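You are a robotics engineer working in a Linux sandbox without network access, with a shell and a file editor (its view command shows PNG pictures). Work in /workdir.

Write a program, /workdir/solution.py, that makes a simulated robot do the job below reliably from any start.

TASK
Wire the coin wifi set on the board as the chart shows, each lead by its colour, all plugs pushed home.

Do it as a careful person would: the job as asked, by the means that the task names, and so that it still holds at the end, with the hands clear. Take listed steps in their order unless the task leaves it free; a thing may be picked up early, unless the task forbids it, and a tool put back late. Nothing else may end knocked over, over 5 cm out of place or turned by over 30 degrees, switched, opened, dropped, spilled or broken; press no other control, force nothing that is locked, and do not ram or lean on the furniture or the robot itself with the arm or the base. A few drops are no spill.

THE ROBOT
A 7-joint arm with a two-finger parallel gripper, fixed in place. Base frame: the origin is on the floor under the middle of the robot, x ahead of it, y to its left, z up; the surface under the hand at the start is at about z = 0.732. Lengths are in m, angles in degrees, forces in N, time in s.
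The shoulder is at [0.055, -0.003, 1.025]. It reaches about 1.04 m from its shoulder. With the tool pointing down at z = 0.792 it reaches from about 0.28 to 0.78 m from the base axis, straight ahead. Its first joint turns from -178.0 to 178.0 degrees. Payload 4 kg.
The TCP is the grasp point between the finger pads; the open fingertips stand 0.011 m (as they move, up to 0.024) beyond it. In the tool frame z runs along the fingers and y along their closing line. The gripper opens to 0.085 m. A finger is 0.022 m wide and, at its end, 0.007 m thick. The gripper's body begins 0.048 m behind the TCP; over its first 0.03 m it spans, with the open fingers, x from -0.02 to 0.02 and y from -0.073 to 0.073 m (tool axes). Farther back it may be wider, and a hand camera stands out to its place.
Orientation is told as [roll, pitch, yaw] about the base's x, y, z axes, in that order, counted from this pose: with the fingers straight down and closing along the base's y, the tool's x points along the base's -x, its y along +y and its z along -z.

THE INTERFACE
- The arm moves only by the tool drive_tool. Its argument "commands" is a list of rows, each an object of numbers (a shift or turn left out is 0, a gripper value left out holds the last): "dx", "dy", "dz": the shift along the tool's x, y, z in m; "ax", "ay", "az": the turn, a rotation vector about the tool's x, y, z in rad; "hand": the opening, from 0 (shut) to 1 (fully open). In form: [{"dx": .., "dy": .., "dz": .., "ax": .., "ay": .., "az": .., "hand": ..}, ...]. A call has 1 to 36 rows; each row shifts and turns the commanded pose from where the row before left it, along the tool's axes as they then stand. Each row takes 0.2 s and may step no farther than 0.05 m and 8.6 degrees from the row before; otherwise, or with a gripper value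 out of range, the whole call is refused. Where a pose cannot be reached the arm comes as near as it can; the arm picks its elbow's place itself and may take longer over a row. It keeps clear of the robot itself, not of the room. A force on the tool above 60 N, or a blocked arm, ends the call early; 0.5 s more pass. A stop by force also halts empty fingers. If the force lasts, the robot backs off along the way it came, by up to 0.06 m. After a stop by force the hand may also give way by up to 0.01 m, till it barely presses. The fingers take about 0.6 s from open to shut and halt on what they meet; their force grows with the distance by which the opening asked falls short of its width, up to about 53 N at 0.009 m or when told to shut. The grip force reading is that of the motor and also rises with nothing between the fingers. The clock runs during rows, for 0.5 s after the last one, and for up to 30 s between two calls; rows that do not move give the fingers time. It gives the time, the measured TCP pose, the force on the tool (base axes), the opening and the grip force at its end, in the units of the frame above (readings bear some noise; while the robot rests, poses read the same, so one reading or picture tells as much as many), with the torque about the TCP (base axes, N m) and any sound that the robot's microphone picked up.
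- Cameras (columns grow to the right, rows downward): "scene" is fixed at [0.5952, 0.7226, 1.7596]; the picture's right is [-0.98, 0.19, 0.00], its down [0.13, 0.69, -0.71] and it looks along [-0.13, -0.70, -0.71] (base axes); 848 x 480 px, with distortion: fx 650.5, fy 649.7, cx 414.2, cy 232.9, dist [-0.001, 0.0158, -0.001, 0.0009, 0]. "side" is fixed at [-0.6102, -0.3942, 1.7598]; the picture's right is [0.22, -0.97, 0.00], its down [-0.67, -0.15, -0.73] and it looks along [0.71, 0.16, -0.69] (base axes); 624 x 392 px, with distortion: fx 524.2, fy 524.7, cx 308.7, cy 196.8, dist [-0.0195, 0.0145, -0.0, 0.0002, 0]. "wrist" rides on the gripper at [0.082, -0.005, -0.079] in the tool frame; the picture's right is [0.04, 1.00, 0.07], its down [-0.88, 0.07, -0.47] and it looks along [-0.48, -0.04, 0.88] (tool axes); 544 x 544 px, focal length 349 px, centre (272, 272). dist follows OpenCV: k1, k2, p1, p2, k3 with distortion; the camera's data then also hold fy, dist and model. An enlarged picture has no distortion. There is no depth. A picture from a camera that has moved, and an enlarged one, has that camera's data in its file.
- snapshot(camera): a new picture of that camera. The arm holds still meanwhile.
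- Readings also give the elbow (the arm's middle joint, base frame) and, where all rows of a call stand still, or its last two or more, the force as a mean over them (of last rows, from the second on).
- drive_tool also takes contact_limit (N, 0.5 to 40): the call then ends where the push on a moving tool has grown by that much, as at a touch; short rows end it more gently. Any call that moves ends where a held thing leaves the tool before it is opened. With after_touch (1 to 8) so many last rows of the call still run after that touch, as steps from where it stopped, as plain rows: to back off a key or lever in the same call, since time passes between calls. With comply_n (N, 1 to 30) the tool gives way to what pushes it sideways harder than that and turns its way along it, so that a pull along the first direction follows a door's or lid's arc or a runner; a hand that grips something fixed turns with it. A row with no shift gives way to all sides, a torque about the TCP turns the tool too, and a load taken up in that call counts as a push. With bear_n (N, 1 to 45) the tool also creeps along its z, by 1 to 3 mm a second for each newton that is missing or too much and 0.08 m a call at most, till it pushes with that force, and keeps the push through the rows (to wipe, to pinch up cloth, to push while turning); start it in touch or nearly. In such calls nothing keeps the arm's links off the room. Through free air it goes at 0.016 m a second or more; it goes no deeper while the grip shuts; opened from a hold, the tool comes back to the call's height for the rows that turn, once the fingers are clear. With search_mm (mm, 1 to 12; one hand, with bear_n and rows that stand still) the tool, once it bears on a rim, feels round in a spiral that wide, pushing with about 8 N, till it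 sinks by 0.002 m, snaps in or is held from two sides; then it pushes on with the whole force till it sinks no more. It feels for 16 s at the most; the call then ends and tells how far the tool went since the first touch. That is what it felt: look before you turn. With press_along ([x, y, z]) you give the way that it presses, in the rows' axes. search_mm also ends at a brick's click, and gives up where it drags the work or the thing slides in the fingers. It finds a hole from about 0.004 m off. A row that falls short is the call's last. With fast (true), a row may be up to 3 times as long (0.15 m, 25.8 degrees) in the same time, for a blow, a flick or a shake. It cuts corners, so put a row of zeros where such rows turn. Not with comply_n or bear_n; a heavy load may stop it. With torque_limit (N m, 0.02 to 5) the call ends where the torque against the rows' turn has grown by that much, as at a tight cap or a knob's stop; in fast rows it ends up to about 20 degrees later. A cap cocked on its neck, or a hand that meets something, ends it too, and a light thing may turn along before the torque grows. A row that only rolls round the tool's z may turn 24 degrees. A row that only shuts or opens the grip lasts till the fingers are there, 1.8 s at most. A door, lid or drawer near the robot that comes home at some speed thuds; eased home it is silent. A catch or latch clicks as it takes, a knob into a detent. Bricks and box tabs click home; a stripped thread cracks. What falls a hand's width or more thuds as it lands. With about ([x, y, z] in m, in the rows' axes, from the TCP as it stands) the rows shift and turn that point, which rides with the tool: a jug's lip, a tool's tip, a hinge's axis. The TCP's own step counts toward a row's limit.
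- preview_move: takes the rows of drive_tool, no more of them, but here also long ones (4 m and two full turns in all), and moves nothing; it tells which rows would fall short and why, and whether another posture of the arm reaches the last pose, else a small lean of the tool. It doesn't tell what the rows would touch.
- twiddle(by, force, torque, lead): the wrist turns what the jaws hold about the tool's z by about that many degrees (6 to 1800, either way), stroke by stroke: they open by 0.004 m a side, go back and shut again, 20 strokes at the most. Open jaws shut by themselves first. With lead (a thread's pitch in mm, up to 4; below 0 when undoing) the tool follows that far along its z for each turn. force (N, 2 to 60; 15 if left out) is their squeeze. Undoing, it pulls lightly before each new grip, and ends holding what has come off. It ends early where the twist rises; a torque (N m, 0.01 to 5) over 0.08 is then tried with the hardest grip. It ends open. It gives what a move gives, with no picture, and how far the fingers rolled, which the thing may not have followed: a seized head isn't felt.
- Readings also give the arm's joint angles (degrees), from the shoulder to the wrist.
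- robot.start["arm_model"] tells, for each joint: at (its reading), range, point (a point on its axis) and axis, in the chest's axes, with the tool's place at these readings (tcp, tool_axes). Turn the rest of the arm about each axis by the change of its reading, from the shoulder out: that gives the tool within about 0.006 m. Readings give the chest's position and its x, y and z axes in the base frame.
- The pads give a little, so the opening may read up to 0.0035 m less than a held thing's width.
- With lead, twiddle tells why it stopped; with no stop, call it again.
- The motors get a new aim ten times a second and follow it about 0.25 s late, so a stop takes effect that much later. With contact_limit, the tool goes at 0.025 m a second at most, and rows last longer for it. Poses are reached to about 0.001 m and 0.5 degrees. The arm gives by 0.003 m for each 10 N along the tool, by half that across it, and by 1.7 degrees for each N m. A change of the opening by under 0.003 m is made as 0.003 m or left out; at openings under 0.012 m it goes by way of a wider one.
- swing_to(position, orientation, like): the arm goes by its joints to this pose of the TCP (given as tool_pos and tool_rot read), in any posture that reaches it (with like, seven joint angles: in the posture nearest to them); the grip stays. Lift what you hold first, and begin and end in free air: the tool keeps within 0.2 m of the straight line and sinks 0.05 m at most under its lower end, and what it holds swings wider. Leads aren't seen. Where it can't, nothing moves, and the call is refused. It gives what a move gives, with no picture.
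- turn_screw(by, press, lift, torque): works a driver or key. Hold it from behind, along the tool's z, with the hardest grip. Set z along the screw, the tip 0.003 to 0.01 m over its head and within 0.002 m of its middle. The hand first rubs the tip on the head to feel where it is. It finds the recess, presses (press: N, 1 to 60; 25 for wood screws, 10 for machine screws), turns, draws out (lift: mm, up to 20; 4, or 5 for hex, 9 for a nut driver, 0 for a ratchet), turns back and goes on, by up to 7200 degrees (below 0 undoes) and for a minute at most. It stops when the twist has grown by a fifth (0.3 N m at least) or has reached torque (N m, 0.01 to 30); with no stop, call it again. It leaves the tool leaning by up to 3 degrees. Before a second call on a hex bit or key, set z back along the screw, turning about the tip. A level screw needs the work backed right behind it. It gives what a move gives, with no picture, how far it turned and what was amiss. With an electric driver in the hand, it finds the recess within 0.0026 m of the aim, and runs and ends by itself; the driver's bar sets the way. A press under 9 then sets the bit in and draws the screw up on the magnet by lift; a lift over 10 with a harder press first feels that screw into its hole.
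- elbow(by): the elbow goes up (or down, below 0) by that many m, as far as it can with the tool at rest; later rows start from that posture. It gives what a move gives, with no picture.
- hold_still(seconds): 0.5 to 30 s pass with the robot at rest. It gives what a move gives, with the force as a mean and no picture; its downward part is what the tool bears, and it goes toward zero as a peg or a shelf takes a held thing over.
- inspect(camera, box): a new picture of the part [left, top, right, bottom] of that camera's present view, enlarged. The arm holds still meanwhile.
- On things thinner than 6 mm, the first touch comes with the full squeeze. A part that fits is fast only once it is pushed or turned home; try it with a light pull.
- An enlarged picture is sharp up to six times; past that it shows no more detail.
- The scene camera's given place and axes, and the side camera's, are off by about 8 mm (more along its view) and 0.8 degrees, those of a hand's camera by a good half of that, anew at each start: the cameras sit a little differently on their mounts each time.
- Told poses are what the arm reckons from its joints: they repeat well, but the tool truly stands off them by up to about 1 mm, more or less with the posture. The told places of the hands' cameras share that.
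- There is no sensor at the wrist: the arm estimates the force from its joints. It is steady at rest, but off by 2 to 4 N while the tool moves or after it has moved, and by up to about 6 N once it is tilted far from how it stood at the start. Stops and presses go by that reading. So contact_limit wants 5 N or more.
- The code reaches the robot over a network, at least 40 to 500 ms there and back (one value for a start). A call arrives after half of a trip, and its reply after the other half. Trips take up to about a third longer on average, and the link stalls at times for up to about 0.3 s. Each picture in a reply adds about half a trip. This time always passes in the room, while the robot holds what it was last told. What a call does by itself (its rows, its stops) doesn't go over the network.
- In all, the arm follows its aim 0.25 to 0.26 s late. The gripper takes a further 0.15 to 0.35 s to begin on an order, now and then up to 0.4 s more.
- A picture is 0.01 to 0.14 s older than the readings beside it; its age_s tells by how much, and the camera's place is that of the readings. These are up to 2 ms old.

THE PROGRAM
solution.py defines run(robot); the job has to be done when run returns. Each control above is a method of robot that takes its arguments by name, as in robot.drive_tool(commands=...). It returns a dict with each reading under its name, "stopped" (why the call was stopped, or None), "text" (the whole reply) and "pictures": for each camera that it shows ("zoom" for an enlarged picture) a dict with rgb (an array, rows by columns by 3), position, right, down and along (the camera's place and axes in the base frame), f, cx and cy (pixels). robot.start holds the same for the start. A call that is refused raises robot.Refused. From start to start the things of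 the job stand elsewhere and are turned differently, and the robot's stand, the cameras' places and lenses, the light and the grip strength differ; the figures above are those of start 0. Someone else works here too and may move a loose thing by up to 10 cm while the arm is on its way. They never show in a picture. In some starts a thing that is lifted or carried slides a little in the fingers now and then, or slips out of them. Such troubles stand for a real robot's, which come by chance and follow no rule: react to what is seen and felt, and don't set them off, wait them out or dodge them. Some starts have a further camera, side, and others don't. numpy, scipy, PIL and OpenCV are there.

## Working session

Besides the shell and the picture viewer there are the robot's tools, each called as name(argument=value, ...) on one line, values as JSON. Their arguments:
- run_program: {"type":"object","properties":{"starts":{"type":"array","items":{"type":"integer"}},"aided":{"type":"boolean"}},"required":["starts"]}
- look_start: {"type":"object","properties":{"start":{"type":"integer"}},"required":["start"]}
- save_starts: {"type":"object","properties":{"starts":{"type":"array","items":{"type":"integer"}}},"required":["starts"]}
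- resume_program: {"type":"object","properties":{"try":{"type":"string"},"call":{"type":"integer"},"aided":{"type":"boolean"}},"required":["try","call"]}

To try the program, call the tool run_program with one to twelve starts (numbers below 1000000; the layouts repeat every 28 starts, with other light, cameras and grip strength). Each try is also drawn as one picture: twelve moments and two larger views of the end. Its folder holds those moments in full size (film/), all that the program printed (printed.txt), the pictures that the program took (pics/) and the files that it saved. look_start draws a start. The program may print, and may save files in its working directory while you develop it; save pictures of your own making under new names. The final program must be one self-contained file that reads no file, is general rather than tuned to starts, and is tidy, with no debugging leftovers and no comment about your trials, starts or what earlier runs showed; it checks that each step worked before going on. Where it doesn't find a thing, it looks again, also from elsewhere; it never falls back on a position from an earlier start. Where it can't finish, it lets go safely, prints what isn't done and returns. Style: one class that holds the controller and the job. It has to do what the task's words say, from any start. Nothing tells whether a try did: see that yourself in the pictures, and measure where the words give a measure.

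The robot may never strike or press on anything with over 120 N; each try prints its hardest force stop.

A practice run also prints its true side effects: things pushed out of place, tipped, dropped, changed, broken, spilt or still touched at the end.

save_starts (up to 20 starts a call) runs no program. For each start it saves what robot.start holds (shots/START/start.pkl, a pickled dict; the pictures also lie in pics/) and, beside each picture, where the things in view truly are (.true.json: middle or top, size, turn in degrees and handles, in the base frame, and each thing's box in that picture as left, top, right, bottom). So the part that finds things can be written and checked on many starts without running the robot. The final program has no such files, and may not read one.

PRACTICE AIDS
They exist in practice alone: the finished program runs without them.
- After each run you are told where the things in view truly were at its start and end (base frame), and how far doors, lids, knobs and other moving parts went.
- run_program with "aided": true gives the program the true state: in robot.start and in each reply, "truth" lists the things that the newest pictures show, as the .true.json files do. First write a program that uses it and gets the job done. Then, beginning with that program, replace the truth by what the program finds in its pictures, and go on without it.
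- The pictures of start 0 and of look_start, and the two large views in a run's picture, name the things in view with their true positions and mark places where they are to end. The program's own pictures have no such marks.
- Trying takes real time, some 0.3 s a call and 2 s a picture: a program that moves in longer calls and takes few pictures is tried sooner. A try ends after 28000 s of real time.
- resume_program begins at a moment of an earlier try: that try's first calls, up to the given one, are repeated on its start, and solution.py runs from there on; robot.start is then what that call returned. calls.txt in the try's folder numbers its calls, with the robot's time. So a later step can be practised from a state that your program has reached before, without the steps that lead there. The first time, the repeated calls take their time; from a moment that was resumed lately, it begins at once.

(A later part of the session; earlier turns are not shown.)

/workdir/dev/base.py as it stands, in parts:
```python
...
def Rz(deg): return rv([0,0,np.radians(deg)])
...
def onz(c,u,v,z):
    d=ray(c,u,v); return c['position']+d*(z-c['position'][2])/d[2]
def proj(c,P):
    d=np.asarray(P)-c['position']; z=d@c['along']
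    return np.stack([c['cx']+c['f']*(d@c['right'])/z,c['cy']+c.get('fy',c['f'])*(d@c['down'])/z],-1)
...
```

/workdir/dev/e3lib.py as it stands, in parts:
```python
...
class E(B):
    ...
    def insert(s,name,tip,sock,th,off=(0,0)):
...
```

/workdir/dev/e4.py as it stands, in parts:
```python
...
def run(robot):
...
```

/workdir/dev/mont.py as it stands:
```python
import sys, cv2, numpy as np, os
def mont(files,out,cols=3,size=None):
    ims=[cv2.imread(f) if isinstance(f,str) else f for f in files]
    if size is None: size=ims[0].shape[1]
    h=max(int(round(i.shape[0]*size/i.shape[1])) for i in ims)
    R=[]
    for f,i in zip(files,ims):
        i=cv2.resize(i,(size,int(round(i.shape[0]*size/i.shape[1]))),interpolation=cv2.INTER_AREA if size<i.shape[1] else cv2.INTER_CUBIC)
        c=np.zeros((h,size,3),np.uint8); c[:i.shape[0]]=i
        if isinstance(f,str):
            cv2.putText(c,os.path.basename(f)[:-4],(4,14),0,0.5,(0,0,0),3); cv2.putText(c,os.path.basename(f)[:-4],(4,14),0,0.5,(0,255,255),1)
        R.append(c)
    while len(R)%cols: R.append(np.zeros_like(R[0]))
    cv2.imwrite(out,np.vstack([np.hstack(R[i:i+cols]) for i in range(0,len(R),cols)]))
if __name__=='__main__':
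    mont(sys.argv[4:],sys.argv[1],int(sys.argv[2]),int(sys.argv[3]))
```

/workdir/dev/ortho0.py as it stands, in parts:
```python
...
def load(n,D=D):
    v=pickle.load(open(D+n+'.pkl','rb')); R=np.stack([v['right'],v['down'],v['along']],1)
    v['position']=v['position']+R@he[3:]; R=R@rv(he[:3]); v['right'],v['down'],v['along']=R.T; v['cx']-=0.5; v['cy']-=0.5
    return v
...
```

run_program(starts=[0], aided=true)

```text
start 0: the program crashed; ended at 507 s after 328 calls; force stops 0; side effects: wifi orange lead b is still touched; wifi orange lead is still touched; picture: runs/006_start0/film.png
truly, at the start (base frame, m): blue lead middle [0.397, -0.276, 0.735]; blue plug middle [0.537, -0.098, 0.742], turned -39.0 degrees; blue plug middle [0.254, -0.453, 0.738], turned 144.0 degrees; red lead middle [0.546, -0.087, 0.735]; red plug middle [0.635, 0.01, 0.738], turned -42.0 degrees; red plug middle [0.458, -0.184, 0.738], turned 138.0 degrees; yellow lead middle [0.318, -0.443, 0.736]; yellow plug middle [0.33, -0.278, 0.739], turned 24.0 degrees; yellow plug middle [0.254, -0.607, 0.738], turned 159.0 degrees; orange lead middle [0.436, -0.097, 0.735]; orange plug middle [0.552, 0.038, 0.738], turned -29.0 degrees; orange plug middle [0.366, -0.248, 0.738], turned -178.0 degrees; white lead middle [0.172, -0.357, 0.735]; white plug middle [0.282, -0.297, 0.737], turned -88.0 degrees; white plug middle [0.102, -0.462, 0.736], turned 155.0 degrees; green lead middle [0.427, 0.016, 0.735]
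truly, at the end (base frame, m): blue lead middle [0.398, -0.277, 0.735]; blue plug middle [0.537, -0.098, 0.742], turned -39.0 degrees; blue plug middle [0.254, -0.452, 0.738], turned 143.0 degrees; red lead middle [0.546, -0.087, 0.735]; red plug middle [0.635, 0.01, 0.738], turned -42.0 degrees; red plug middle [0.458, -0.184, 0.738], turned 138.0 degrees; yellow lead middle [0.35, -0.416, 0.774]; yellow plug middle [0.435, -0.408, 0.781], turned -122.0 degrees; yellow plug middle [0.27, -0.538, 0.74], turned -48.0 degrees; orange lead middle [0.417, -0.003, 1.062]; orange plug middle [0.377, 0.022, 0.933], turned -164.0 degrees; orange plug middle [0.421, -0.049, 1.024], turned 80.0 degrees; white lead middle [0.585, -0.132, 0.793]; white plug middle [0.6, -0.173, 0.795], turned -122.0 degrees; white plug middle [0.511, -0.158, 0.736], turned -48.0 degrees; green lead middle [0.427, 0.016, 0.735]
the force on the tool changed by as much as was asked; the commanded pose now lies on the row's line, as far along as the tool got {}
dz [0.13377145 0.50724276 0.4597382 ]
up 395.5 [26.4, 57.7, 54.6, 134.4, 70.0, -9.9, 28.3] 0.0273 [-1.7, -0.5, -0.9] None {}
dz [0.03377145 0.10724276 1.3597382 ]
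shut 397.3 [26.4, 57.6, 54.6, 134.4, 70.1, -9.8, 28.3] 0.0108 [-1.5, -0.3, -0.9] None {}
lift 399.4 [11.8, 31.7, 30.4, 132.5, 62.7, 21.0, 44.9] 0.0108 [-1.5, 0.1, -0.7] None {}
carry 405.4 [37.9, 49.5, 39.1, 122.5, -29.2, -25.8, -21.9] 0.0108 [-1.7, -1.1, 0.2] None {}
barrel (0, 0.7, (0, 0, 0)) [0.1 0.8 3.2] -> [-0.6  1.5 -1.3] [ 1.  -3.2 14.3]
barrel (0, 2, (0, 0, 0)) [-0.2  2.8  2.6] -> [-0.1  2.8 -0.3] [ 1.3 -4.8 14.7]
barrel (0, 3, (0, 0, 0)) [0.3 2.4 3.2] -> [ 0.   2.8 -0.5] [ 3.1 -7.1 14.7]
barrel (0, 4, (0, 0, 0)) [0.4 3.4 3.4] -> [ 0.   3.3 -0.3] [ 0.7 -4.6 15.5]
barrel (0, -1, (0, 0, 0)) [ 0.4 -0.9  3.4] -> [-0.3  0.4 -2.6] [ 0.7 -0.   9.1]
barrel (0, -2, (0, 0, 0)) [ 0.2 -2.3  3.4] -> [-0.4  0.3 -3.2] [ 0.4 -1.2 10.5]
barrel (1.5, 0.7, (0, 0, 0)) [1.3 0.4 3.2] -> [ 0.9  0.8 -1.4] [ 0.5 -4.8 14.4]
barrel (2.5, 0.7, (0, 0, 0)) [1.7 0.9 2.9] -> [ 1.9  1.2 -0.6] [ 1.9 -5.2 15.4]
barrel (3.5, 0.7, (0, 0, 0)) [3.2 1.3 2.9] -> [ 2.7  1.3 -0.2] [ 2.1 -5.8 14.5]
barrel (0, 0.7, (6, 0, 0)) [0.3 0.4 2.9] -> [-0.3  1.4 -2. ] [ 0.7 -1.9 11.9]
barrel (0, 0.7, (-12, 0, 0)) [0.4 1.1 2.8] -> [-0.3  1.7 -1.2] [ 2.6 -5.1 15.9]
{'name': 'orange plug', 'centre': [0.66, -0.083, 0.805], 'size': [0.011, 0.011, 0.041], 'yaw': 59.0, 'tilt': 14, 'foot_top_z': [0.783, 0.826]} [ 0.65808047 -0.08101452  0.78488592]
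Traceback (most recent call last):
  File "solution.py", line 158, in run
    x,y=proj(robot.start['pictures'][c],s.p-0.09*s.R[:,2]); s.zoom(f'g{k}'+c,[x-130,y-80,x+130,y+80],c)
                                                            ~~~~~~^^^^^^^^^^^^^^^^^^^^^^^^^^^^^^^^^^^^^
  File "solution.py", line 44, in zoom
    o=s.r.inspect(camera=cam,box=[int(b) for b in box]); pic=o['pictures']['zoom']; s.save(name,pic); return pic
Refused: -8 is not a number from 0 to 392
```

```bash
cd /workdir; grep -v "^stopped\|^swing\|^up\|^lift\|^touch" runs/006_start0/printed.txt | head -76 | cut -c1-150; cd runs/006_start0; python3 ../../dev/mont.py ../../pics/a.png 3 620 rj_scene.png usba_scene.png g0scene.png
```

```text
dz [-0.15825987 -0.39292556  0.6597382 ]
dz [-0.45825987  0.30707444  2.6597382 ]
shut 20.4 [-59.8, 59.4, -13.5, 78.8, 2.2, 76.2, -17.7] 0.0149 [0.2, -0.9, 1.5] None {}
carry 26.5 [-74.5, 43.7, -17.7, 134.8, 21.2, -47.2, 12.4] 0.0149 [-0.8, -0.9, -0.8] None {}
rj (0, 0.7, (0, 0, 0)) [0.5 0.9 2.5] -> [ 0.2  0.3 -5.2] [-0.3 -3.6  6.7]
rj (0, 2, (0, 0, 0)) [-0.3  1.7  3.2] -> [0.1 2.4 0.3] [-1.3 -5.4 14.9]
rj (0, 3, (0, 0, 0)) [-0.2  2.8  3.6] -> [-0.   2.6  0.4] [-0.3 -7.  17.2]
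rj (0, 4, (0, 0, 0)) [0.2 3.7 3.8] -> [0.2 3.8 1.5] [-0.5 -6.4 17.8]
rj (0, -1, (0, 0, 0)) [-0.  -2.   2.6] -> [ 0.   0.3 -5.1] [0.3 0.8 6.2]
rj (0, -2, (0, 0, 0)) [ 0.1 -1.7  3. ] -> [ 0.4  0.  -4.7] [-2.1  0.1  5.6]
rj (1.5, 0.7, (0, 0, 0)) [0.7 0.3 2.2] -> [ 0.4 -0.1 -5.4] [-1.6 -2.   8. ]
rj (2.5, 0.7, (0, 0, 0)) [2.3 0.5 2.8] -> [2.5 0.7 1.6] [-1.4 -7.7 19.9]
rj (3.5, 0.7, (0, 0, 0)) [3.8 0.4 2.9] -> [4.  0.7 1.5] [-0.9 -5.6 17.9]
rj (0, 0.7, (6, 0, 0)) [0.1 0.6 2.8] -> [ 0.6  0.4 -3.8] [-1.5 -2.4  8.1]
rj (0, 0.7, (-12, 0, 0)) [-0.4  0.2  3. ] -> [-0.   0.2 -0.2] [-1.2 -5.2 16.3]
rj (0, 0.7, (0, 0, 8)) [-0.4  0.8  2.8] -> [ 0.1  0.4 -0.8] [-0.9 -6.3 14.4]
rj (0, 0.7, (0, 0, 16)) [-0.1  0.8  3.2] -> [0.1 0.7 0.3] [-1.6 -6.5 16.4]
{'name': 'yellow plug', 'centre': [0.435, -0.408, 0.803], 'size': [0.015, 0.012, 0.044], 'yaw': 73.0, 'tilt': 1, 'foot_top_z': [0.781, 0.825]} [ 0.435
in 153.9 [-68.6, 52.6, -9.2, 134.2, 23.8, -57.7, 11.5] 0.0149 [-2.2, -0.8, 0.1] stopped in row 15: the force on the tool changed by as much as was ask
[  0.3   0.5 -11.3]
in2 155.3 [-68.7, 52.0, -9.4, 133.9, 24.0, -56.3, 10.9] 0.0149 [-2.4, -0.5, 1.9] None {}
{'name': 'yellow plug', 'centre': [0.434, -0.407, 0.781], 'size': [0.015, 0.012, 0.044], 'yaw': 58.0, 'tilt': 1, 'foot_top_z': [0.759, 0.804]}
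regrasp 161.3 [-62.5, 42.5, -18.2, 101.3, 18.4, 21.2, 1.7] 0.0149 [-1.1, -0.4, 1.5] None {}
pull [  0.1  -0.1 -12. ] [0.7, -2.3, -6.4]
pull [ -0.   -0.1 -12. ] [2.5, -4.2, -13.3]
pull [-0.2 -0.1 -7.5] [2.5, -4.1, -11.6]
pull [0.2 0.5 4.9] [0.1, 0.4, -0.9]
pull [0.3 0.2 8.6] [-1.4, -0.1, -0.1]
pull [ 0.  -0.2 12.2] [-1.1, -1.2, -0.2]
turn 171.6 [-25.0, 44.2, 22.3, 83.9, 3.6, 51.6, -83.9] 0.0149 [-1.1, 0.0, 0.3] None {}
turn 174.7 [-32.0, 59.3, 35.8, 55.0, -23.1, 90.0, -151.8] 0.0149 [-2.3, -1.9, 0.8] None {}
flipped 182.1 [-31.4, 62.5, 35.2, 58.5, -24.6, 83.4, -151.4] 0.0149 [-1.8, -0.9, 2.5] stopped in row 16: the force on the tool changed by as much as w
[ -0.6   0.3 -12.2]
{'name': 'yellow plug', 'centre': [0.435, -0.408, 0.781], 'size': [0.015, 0.012, 0.044], 'yaw': -122.0, 'tilt': 1, 'foot_top_z': [0.759, 0.804]}
dz [1.08694217 0.45002194 3.6597382 ]
dz [-0.11305783 -0.24997806  4.4597382 ]
shut 203.0 [-102.4, 47.1, -24.9, 132.9, -86.8, 16.9, -6.3] 0.0159 [-0.9, -1.4, 0.0] None {}
carry 211.3 [38.6, 60.0, 65.3, 134.5, -158.9, 42.8, 109.4] 0.0159 [-1.8, -0.5, -0.6] None {}
usba (0, 0.7, (0, 0, 0)) [-0.  0.  3.] -> [-1.2  0.7 -2.9] [-2.5 -3.6  9.5]
usba (0, 2, (0, 0, 0)) [0.1 2.2 2.7] -> [-0.   2.2  0.7] [-0.2 -4.7 16. ]
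usba (0, 3, (0, 0, 0)) [0.1 2.9 3.1] -> [0.2 2.6 0.7] [ 0.8 -6.6 19.2]
usba (0, 4, (0, 0, 0)) [0.1 3.6 3.1] -> [0.  3.8 1.3] [ 0.3 -6.6 18.1]
usba (0, -1, (0, 0, 0)) [-0.2 -1.4  3.1] -> [-0.  -1.7  1.3] [ 0.7 -7.2 19.2]
usba (0, -2, (0, 0, 0)) [-0.9 -1.1  3.2] -> [-1.  -0.9 -2.9] [-1.  -1.4 10.9]
usba (1.5, 0.7, (0, 0, 0)) [0.8 0.3 3.4] -> [1.  1.1 0.8] [-0.2 -5.7 16.2]
usba (2.5, 0.7, (0, 0, 0)) [2.9 1.3 2.8] -> [2.6 1.2 0.7] [ 2.4 -7.1 18.9]
usba (3.5, 0.7, (0, 0, 0)) [3.6 0.8 3.1] -> [3.8 0.9 0.8] [ 0.8 -4.  17.3]
usba (0, 0.7, (6, 0, 0)) [-0.1  0.8  3.3] -> [0.7 0.9 0.2] [-0.5 -3.3 14.8]
usba (0, 0.7, (-12, 0, 0)) [-0.6  1.1  3.1] -> [-0.4  0.9  0.5] [-0.  -5.5 19.3]
usba (0, 0.7, (0, 0, 8)) [-0.2  0.5  2.7] -> [-0.9  1.  -1.1] [ 1.6 -4.3 14.3]
usba (0, 0.7, (0, 0, 16)) [0.1 1.6 3. ] -> [-0.5  0.9  0. ] [ 0.7 -6.2 13.8]
{'name': 'white plug', 'centre': [0.602, -0.175, 0.814], 'size': [0.016, 0.009, 0.04], 'yaw': 73.0, 'tilt': 1, 'foot_top_z': [0.794, 0.835]} [ 0.60364
in 330.9 [40.4, 75.3, 67.8, 134.6, -160.7, 51.8, 97.4] 0.0157 [-1.8, -0.9, 1.6] stopped in row 13: the force on the tool changed by as much as was ask
[-0.7  0.9 -7.8]
in2 332.3 [40.0, 74.7, 68.0, 134.5, -159.2, 51.9, 97.8] 0.0157 [0.1, -1.7, 2.3] None {}
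{'name': 'white plug', 'centre': [0.601, -0.173, 0.795], 'size': [0.016, 0.009, 0.04], 'yaw': 57.0, 'tilt': 1, 'foot_top_z': [0.775, 0.816]}
regrasp 343.6 [14.0, 48.2, 47.7, 99.5, -54.1, 36.1, 27.5] 0.0157 [-1.3, -1.6, 0.8] None {}
pull [ 0.1  0.  -8.5] [1.0, -2.5, -8.0]
pull [-0.1  0.2 -1.4] [-4.4, 0.1, -3.2]
pull [-0.1 -0.8  3.4] [-1.1, -0.4, -0.6]
pull [ 0.3 -1.1  7.4] [-0.9, -1.0, -1.3]
pull [ 0.3 -0.3 11.8] [-0.3, -1.0, -0.4]
pull [ 0.5 -0.9 15.8] [-0.1, -0.7, -0.6]
turn 353.9 [20.4, 68.0, 78.1, 69.3, -47.5, 83.5, -78.2] 0.0157 [-2.3, -0.7, -0.2] None {}
turn 357.0 [1.8, 72.1, 77.9, 50.2, -64.5, 110.2, -164.7] 0.0157 [-1.5, -1.6, 0.3] None {}
flipped 366.5 [3.4, 75.7, 77.2, 53.9, -65.6, 105.4, -163.2] 0.0157 [-1.1, -0.7, 2.1] stopped in row 14: the force on the tool changed by as much as wa
[ 0.1 -0.5 -8.9]
{'name': 'white plug', 'centre': [0.6, -0.173, 0.795], 'size': [0.016, 0.009, 0.04], 'yaw': -122.0, 'tilt': 2, 'foot_top_z': [0.775, 0.816]}
dz [0.13377145 0.50724276 0.4597382 ]
dz [0.03377145 0.10724276 1.3597382 ]
shut 397.3 [26.4, 57.6, 54.6, 134.4, 70.1, -9.8, 28.3] 0.0108 [-1.5, -0.3, -0.9] None {}
carry 405.4 [37.9, 49.5, 39.1, 122.5, -29.2, -25.8, -21.9] 0.0108 [-1.7, -1.1, 0.2] None {}
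barrel (0, 0.7, (0, 0, 0)) [0.1 0.8 3.2] -> [-0.6  1.5 -1.3] [ 1.  -3.2 14.3]
barrel (0, 2, (0, 0, 0)) [-0.2  2.8  2.6] -> [-0.1  2.8 -0.3] [ 1.3 -4.8 14.7]
barrel (0, 3, (0, 0, 0)) [0.3 2.4 3.2] -> [ 0.   2.8 -0.5] [ 3.1 -7.1 14.7]
barrel (0, 4, (0, 0, 0)) [0.4 3.4 3.4] -> [ 0.   3.3 -0.3] [ 0.7 -4.6 15.5]
```

View /workdir/pics/a.png

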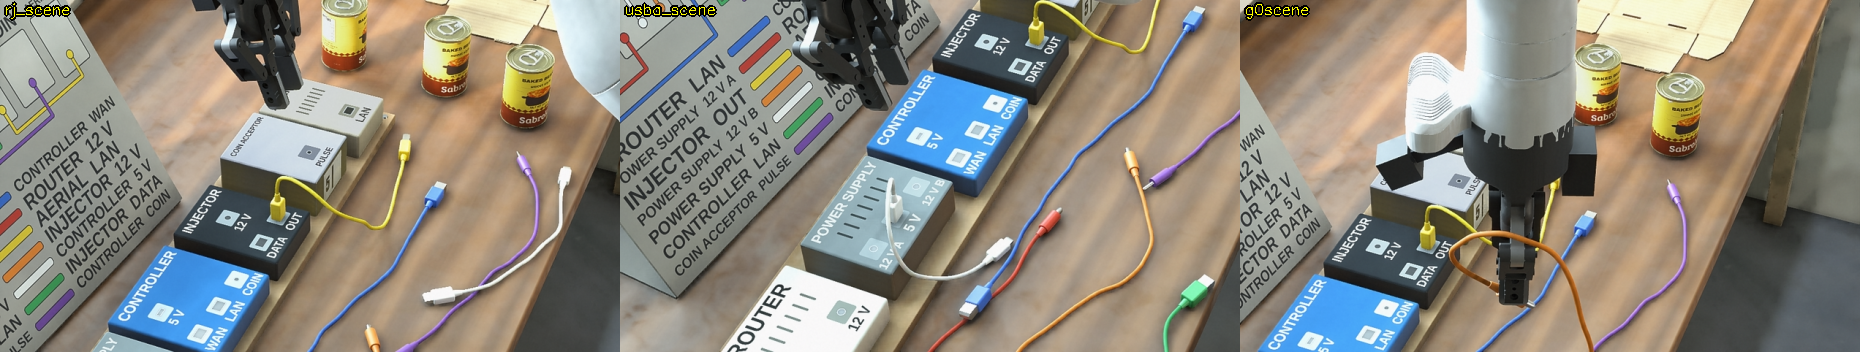

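```bash
cd /workdir
cat > dev/grip.py <<'EOF'
import sys; sys.path.insert(0,'dev')
from ortho0 import *
import itertools
def boxes(w):
    L=[]
    for s in (1,-1):
        for (x,y0,y1,z0,z1) in [(11,w/2,w/2+7,13.5,23.5),(11,w/2,w/2+13,-14,13.5),(19,w/2,w/2+24,-30,-14),(19,w/2,w/2+42,-48,-30)]:
            L.append(((-x,x),(s*y0,s*y1),(z0,z1)))
    L+=[((-20,20),(-70,70),(-78,-48)),((-40,40),(-60,60),(-100,-78)),((-44,44),(-44,44),(-310,-100)),((68,112),(-23,13),(-112,-70)),((-68,-40),(-20,20),(-135,-90)),((40,85),(-46,46),(-175,-135))]
    return L
def draw(v,w,sc=1,sh=(0,0)):
    im=cv2.resize(v['rgb'][:,:,::-1],None,fx=sc,fy=sc,interpolation=cv2.INTER_CUBIC)
    for b in boxes(w):
        C=np.array(list(itertools.product(*b)))/1000; P=v['p']+C@v['R'].T
        if ((P-v['position'])@v['along']).min()<0.02: continue
        uv=(proj(v,P)+sh)*sc
        for i in range(8):
            for k in (1,2,4):
                if not i&k: cv2.line(im,tuple(uv[i].astype(int)),tuple(uv[i|k].astype(int)),(0,0,255),1)
    return im
v=pickle.load(open('runs/006_start0/g0scene.pkl','rb')); g=pickle.load(open('runs/004_start0/gscene.pkl','rb'))
# calibrate the scene camera on sockets
s=pickle.load(open('shots/0/start.pkl','rb'))['pictures']['scene']
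import json
T=[t for t in json.load(open('shots/0/pics/000_scene.true.json'))['things'] if 'plug' in t['name']]
d=np.mean([[(t['box'][0]+t['box'][2])/2,(t['box'][1]+t['box'][3])/2]-proj(s,t['centre']) for t in T],0); print(d, 'pole',onz(s,688-d[0],372-d[1],0.74),'plate',[onz(s,a-d[0],b-d[1],0.74).round(2) for a,b in [(521,267),(583,418)]])
a=draw(v,11,1.5,d*v['f']/s['f'])[:,300:1000]; b=draw(g,0,1.5,d*g['f']/s['f'])[:720,250:950]; c=draw(load('f030'),25,720/544)
cv2.imwrite('pics/a.png',np.hstack([a[:720],b,c[:720,60:660]]))
EOF
python3 dev/grip.py
```

```text
[-15.60625534  -0.71681472] pole [-0.04868527  0.17165767  0.74      ] plate [array([ 0.17, -0.13,  0.74]), array([0.18, 0.22, 0.74])]
```

View /workdir/pics/a.png

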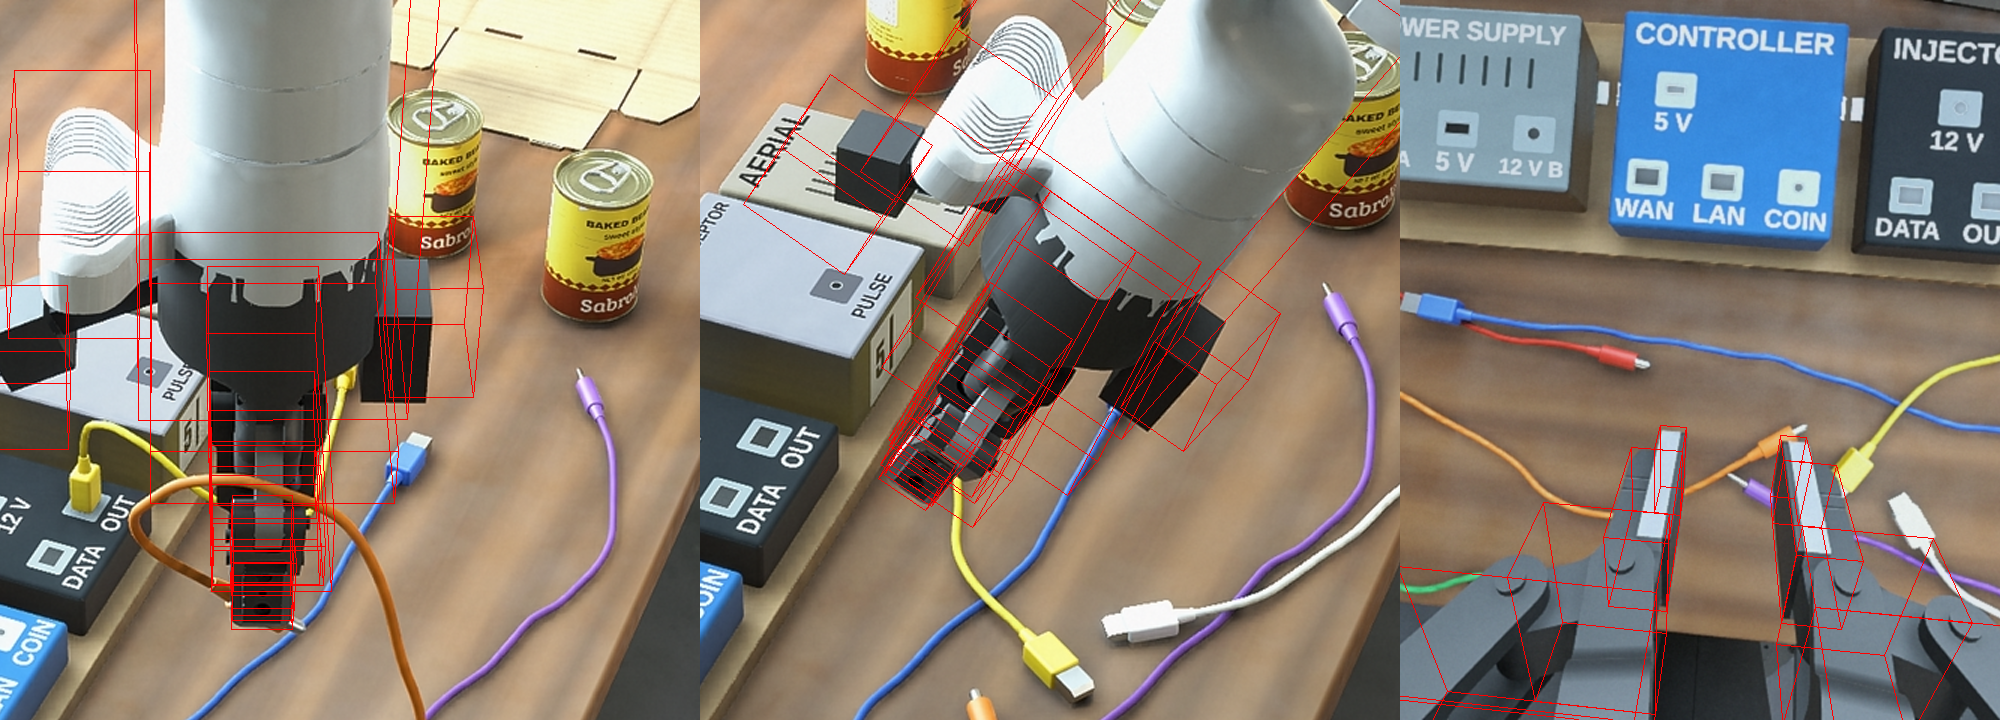

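```bash
cd /workdir && ls && ls dev runs && cat dev/base.py
```

```text
dev
pics
runs
shots
solution.py
start0
dev:
ba0.py
base.py
boards.pkl
boards.py
e1.py
e2.py
e3.py
e3lib.py
e4.py
grip.py
he0.npy
mont.py
ortho0.py
ortho1.py

runs:
003_start0
004_start0
005_start0
006_start0
import numpy as np, cv2, pickle, time
from scipy.spatial.transform import Rotation as Rot
R0=np.diag([-1.,1.,-1.])
def unit(v):
    v=np.asarray(v,float); return v/np.linalg.norm(v)
def rv(v): return Rot.from_rotvec(np.asarray(v,float)).as_matrix()
def Rz(deg): return rv([0,0,np.radians(deg)])
class B:
    def __init__(s,robot):
        s.r=robot; s.n=0; s.take(robot.start); s.log=[]
    def take(s,o):
        s.o=o
        if 'tool_pos' in o:
            s.p=np.array(o['tool_pos']); s.R=Rot.from_euler('xyz',o['tool_rot'],degrees=True).as_matrix()@R0
        return o
    def rows(s,p,R,step=0.04,ang=8,p0=None,Rs=None,hand=None):
        p0=s.p if p0 is None else p0; Rs=s.R if Rs is None else Rs
        w=Rot.from_matrix(Rs.T@R).as_rotvec()
        n=max(1,int(np.ceil(max(np.linalg.norm(p-p0)/step,np.degrees(np.linalg.norm(w))/ang))))
        out=[]
        for i in range(n):
            Ri=Rs@rv(w*i/n); d=Ri.T@(p-p0)/n
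            row=dict(dx=d[0],dy=d[1],dz=d[2],ax=w[0]/n,ay=w[1]/n,az=w[2]/n)
            if hand is not None: row['hand']=hand
            out.append({k:float(v) for k,v in row.items()})
        return out
    def go(s,p,R,hand=None,step=0.04,ang=8,**kw):
        rows=s.rows(np.asarray(p,float),R,step,ang,hand=hand)
        for i in range(0,len(rows),36):
            o=s.take(s.r.drive_tool(commands=rows[i:i+36],**kw))
            if o['stopped']: print('stopped',o['stopped']); break
        return o
    def swing(s,p,R,like=None):
        e=Rot.from_matrix(R@R0.T).as_euler('xyz',degrees=True)
        kw={} if like is None else dict(like=list(like))
        return s.take(s.r.swing_to(position=[float(x) for x in p],orientation=[float(x) for x in e],**kw))
    def save(s,name,pic):
        d={k:pic[k] for k in pic}; d['p']=s.p; d['R']=s.R
        pickle.dump(d,open(f'{name}.pkl','wb'))
        cv2.imwrite(f'{name}.png',pic['rgb'][:,:,::-1])
    def snap(s,name,cam='wrist'):
        o=s.r.snapshot(camera=cam); pic=o['pictures'][cam]; s.save(name,pic); return pic
    def zoom(s,name,box,cam='wrist'):
        o=s.r.inspect(camera=cam,box=[int(b) for b in box]); pic=o['pictures']['zoom']; s.save(name,pic); return pic
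def ray(c,u,v):
    return unit(c['along']+c['right']*(u-c['cx'])/c['f']+c['down']*(v-c['cy'])/c.get('fy',c['f']))
def onz(c,u,v,z):
    d=ray(c,u,v); return c['position']+d*(z-c['position'][2])/d[2]
def proj(c,P):
    d=np.asarray(P)-c['position']; z=d@c['along']
    return np.stack([c['cx']+c['f']*(d@c['right'])/z,c['cy']+c.get('fy',c['f'])*(d@c['down'])/z],-1)
class Arm:
    def __init__(s,start):
        m=start['arm_model']; c=np.array(start['chest position'])
        s.at=np.radians(m['at']); s.lim=np.radians(m['range']); s.pt=np.array(m['point'])+c
        s.ax=np.array([unit(a) for a in m['axis']]); s.tcp=np.array(m['tcp'])+c
        s.Rt=Rot.from_euler('xyz',start['tool_rot'],degrees=True).as_matrix()@R0
        s.Rt=Rot.from_matrix(np.array(m['tool_axes']).T).as_matrix()
        s.K=np.array([[[0,-a[2],a[1]],[a[2],0,-a[0]],[-a[1],a[0],0]] for a in s.ax]); s.K2=s.K@s.K
    def fk(s,q):
        d=q-s.at; Rs=np.eye(3)+np.sin(d)[:,None,None]*s.K+(1-np.cos(d))[:,None,None]*s.K2
        R=np.eye(3); t=np.zeros(3); P=np.zeros((7,3)); A=np.zeros((7,3))
        for i in range(7):
            P[i]=R@s.pt[i]+t; A[i]=R@s.ax[i]
            R=R@Rs[i]; t=P[i]-R@s.pt[i]
        p=R@s.tcp+t
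        return p,R@s.Rt,np.vstack([np.cross(A,p-P).T,A.T]),P
    def ik(s,p,R,q,it=60,lam=0.02):
        q=q.copy()
        for _ in range(it):
            pp,RR,J,_=s.fk(q); e=np.r_[p-pp,Rot.from_matrix(R@RR.T).as_rotvec()]
            if np.linalg.norm(e)<1e-4: break
            dq=J.T@np.linalg.solve(J@J.T+lam**2*np.eye(6),e); dq*=min(1,0.4/np.abs(dq).max())
            q=np.clip(q+dq,s.lim[:,0],s.lim[:,1])
        return q,np.linalg.norm(e)
```

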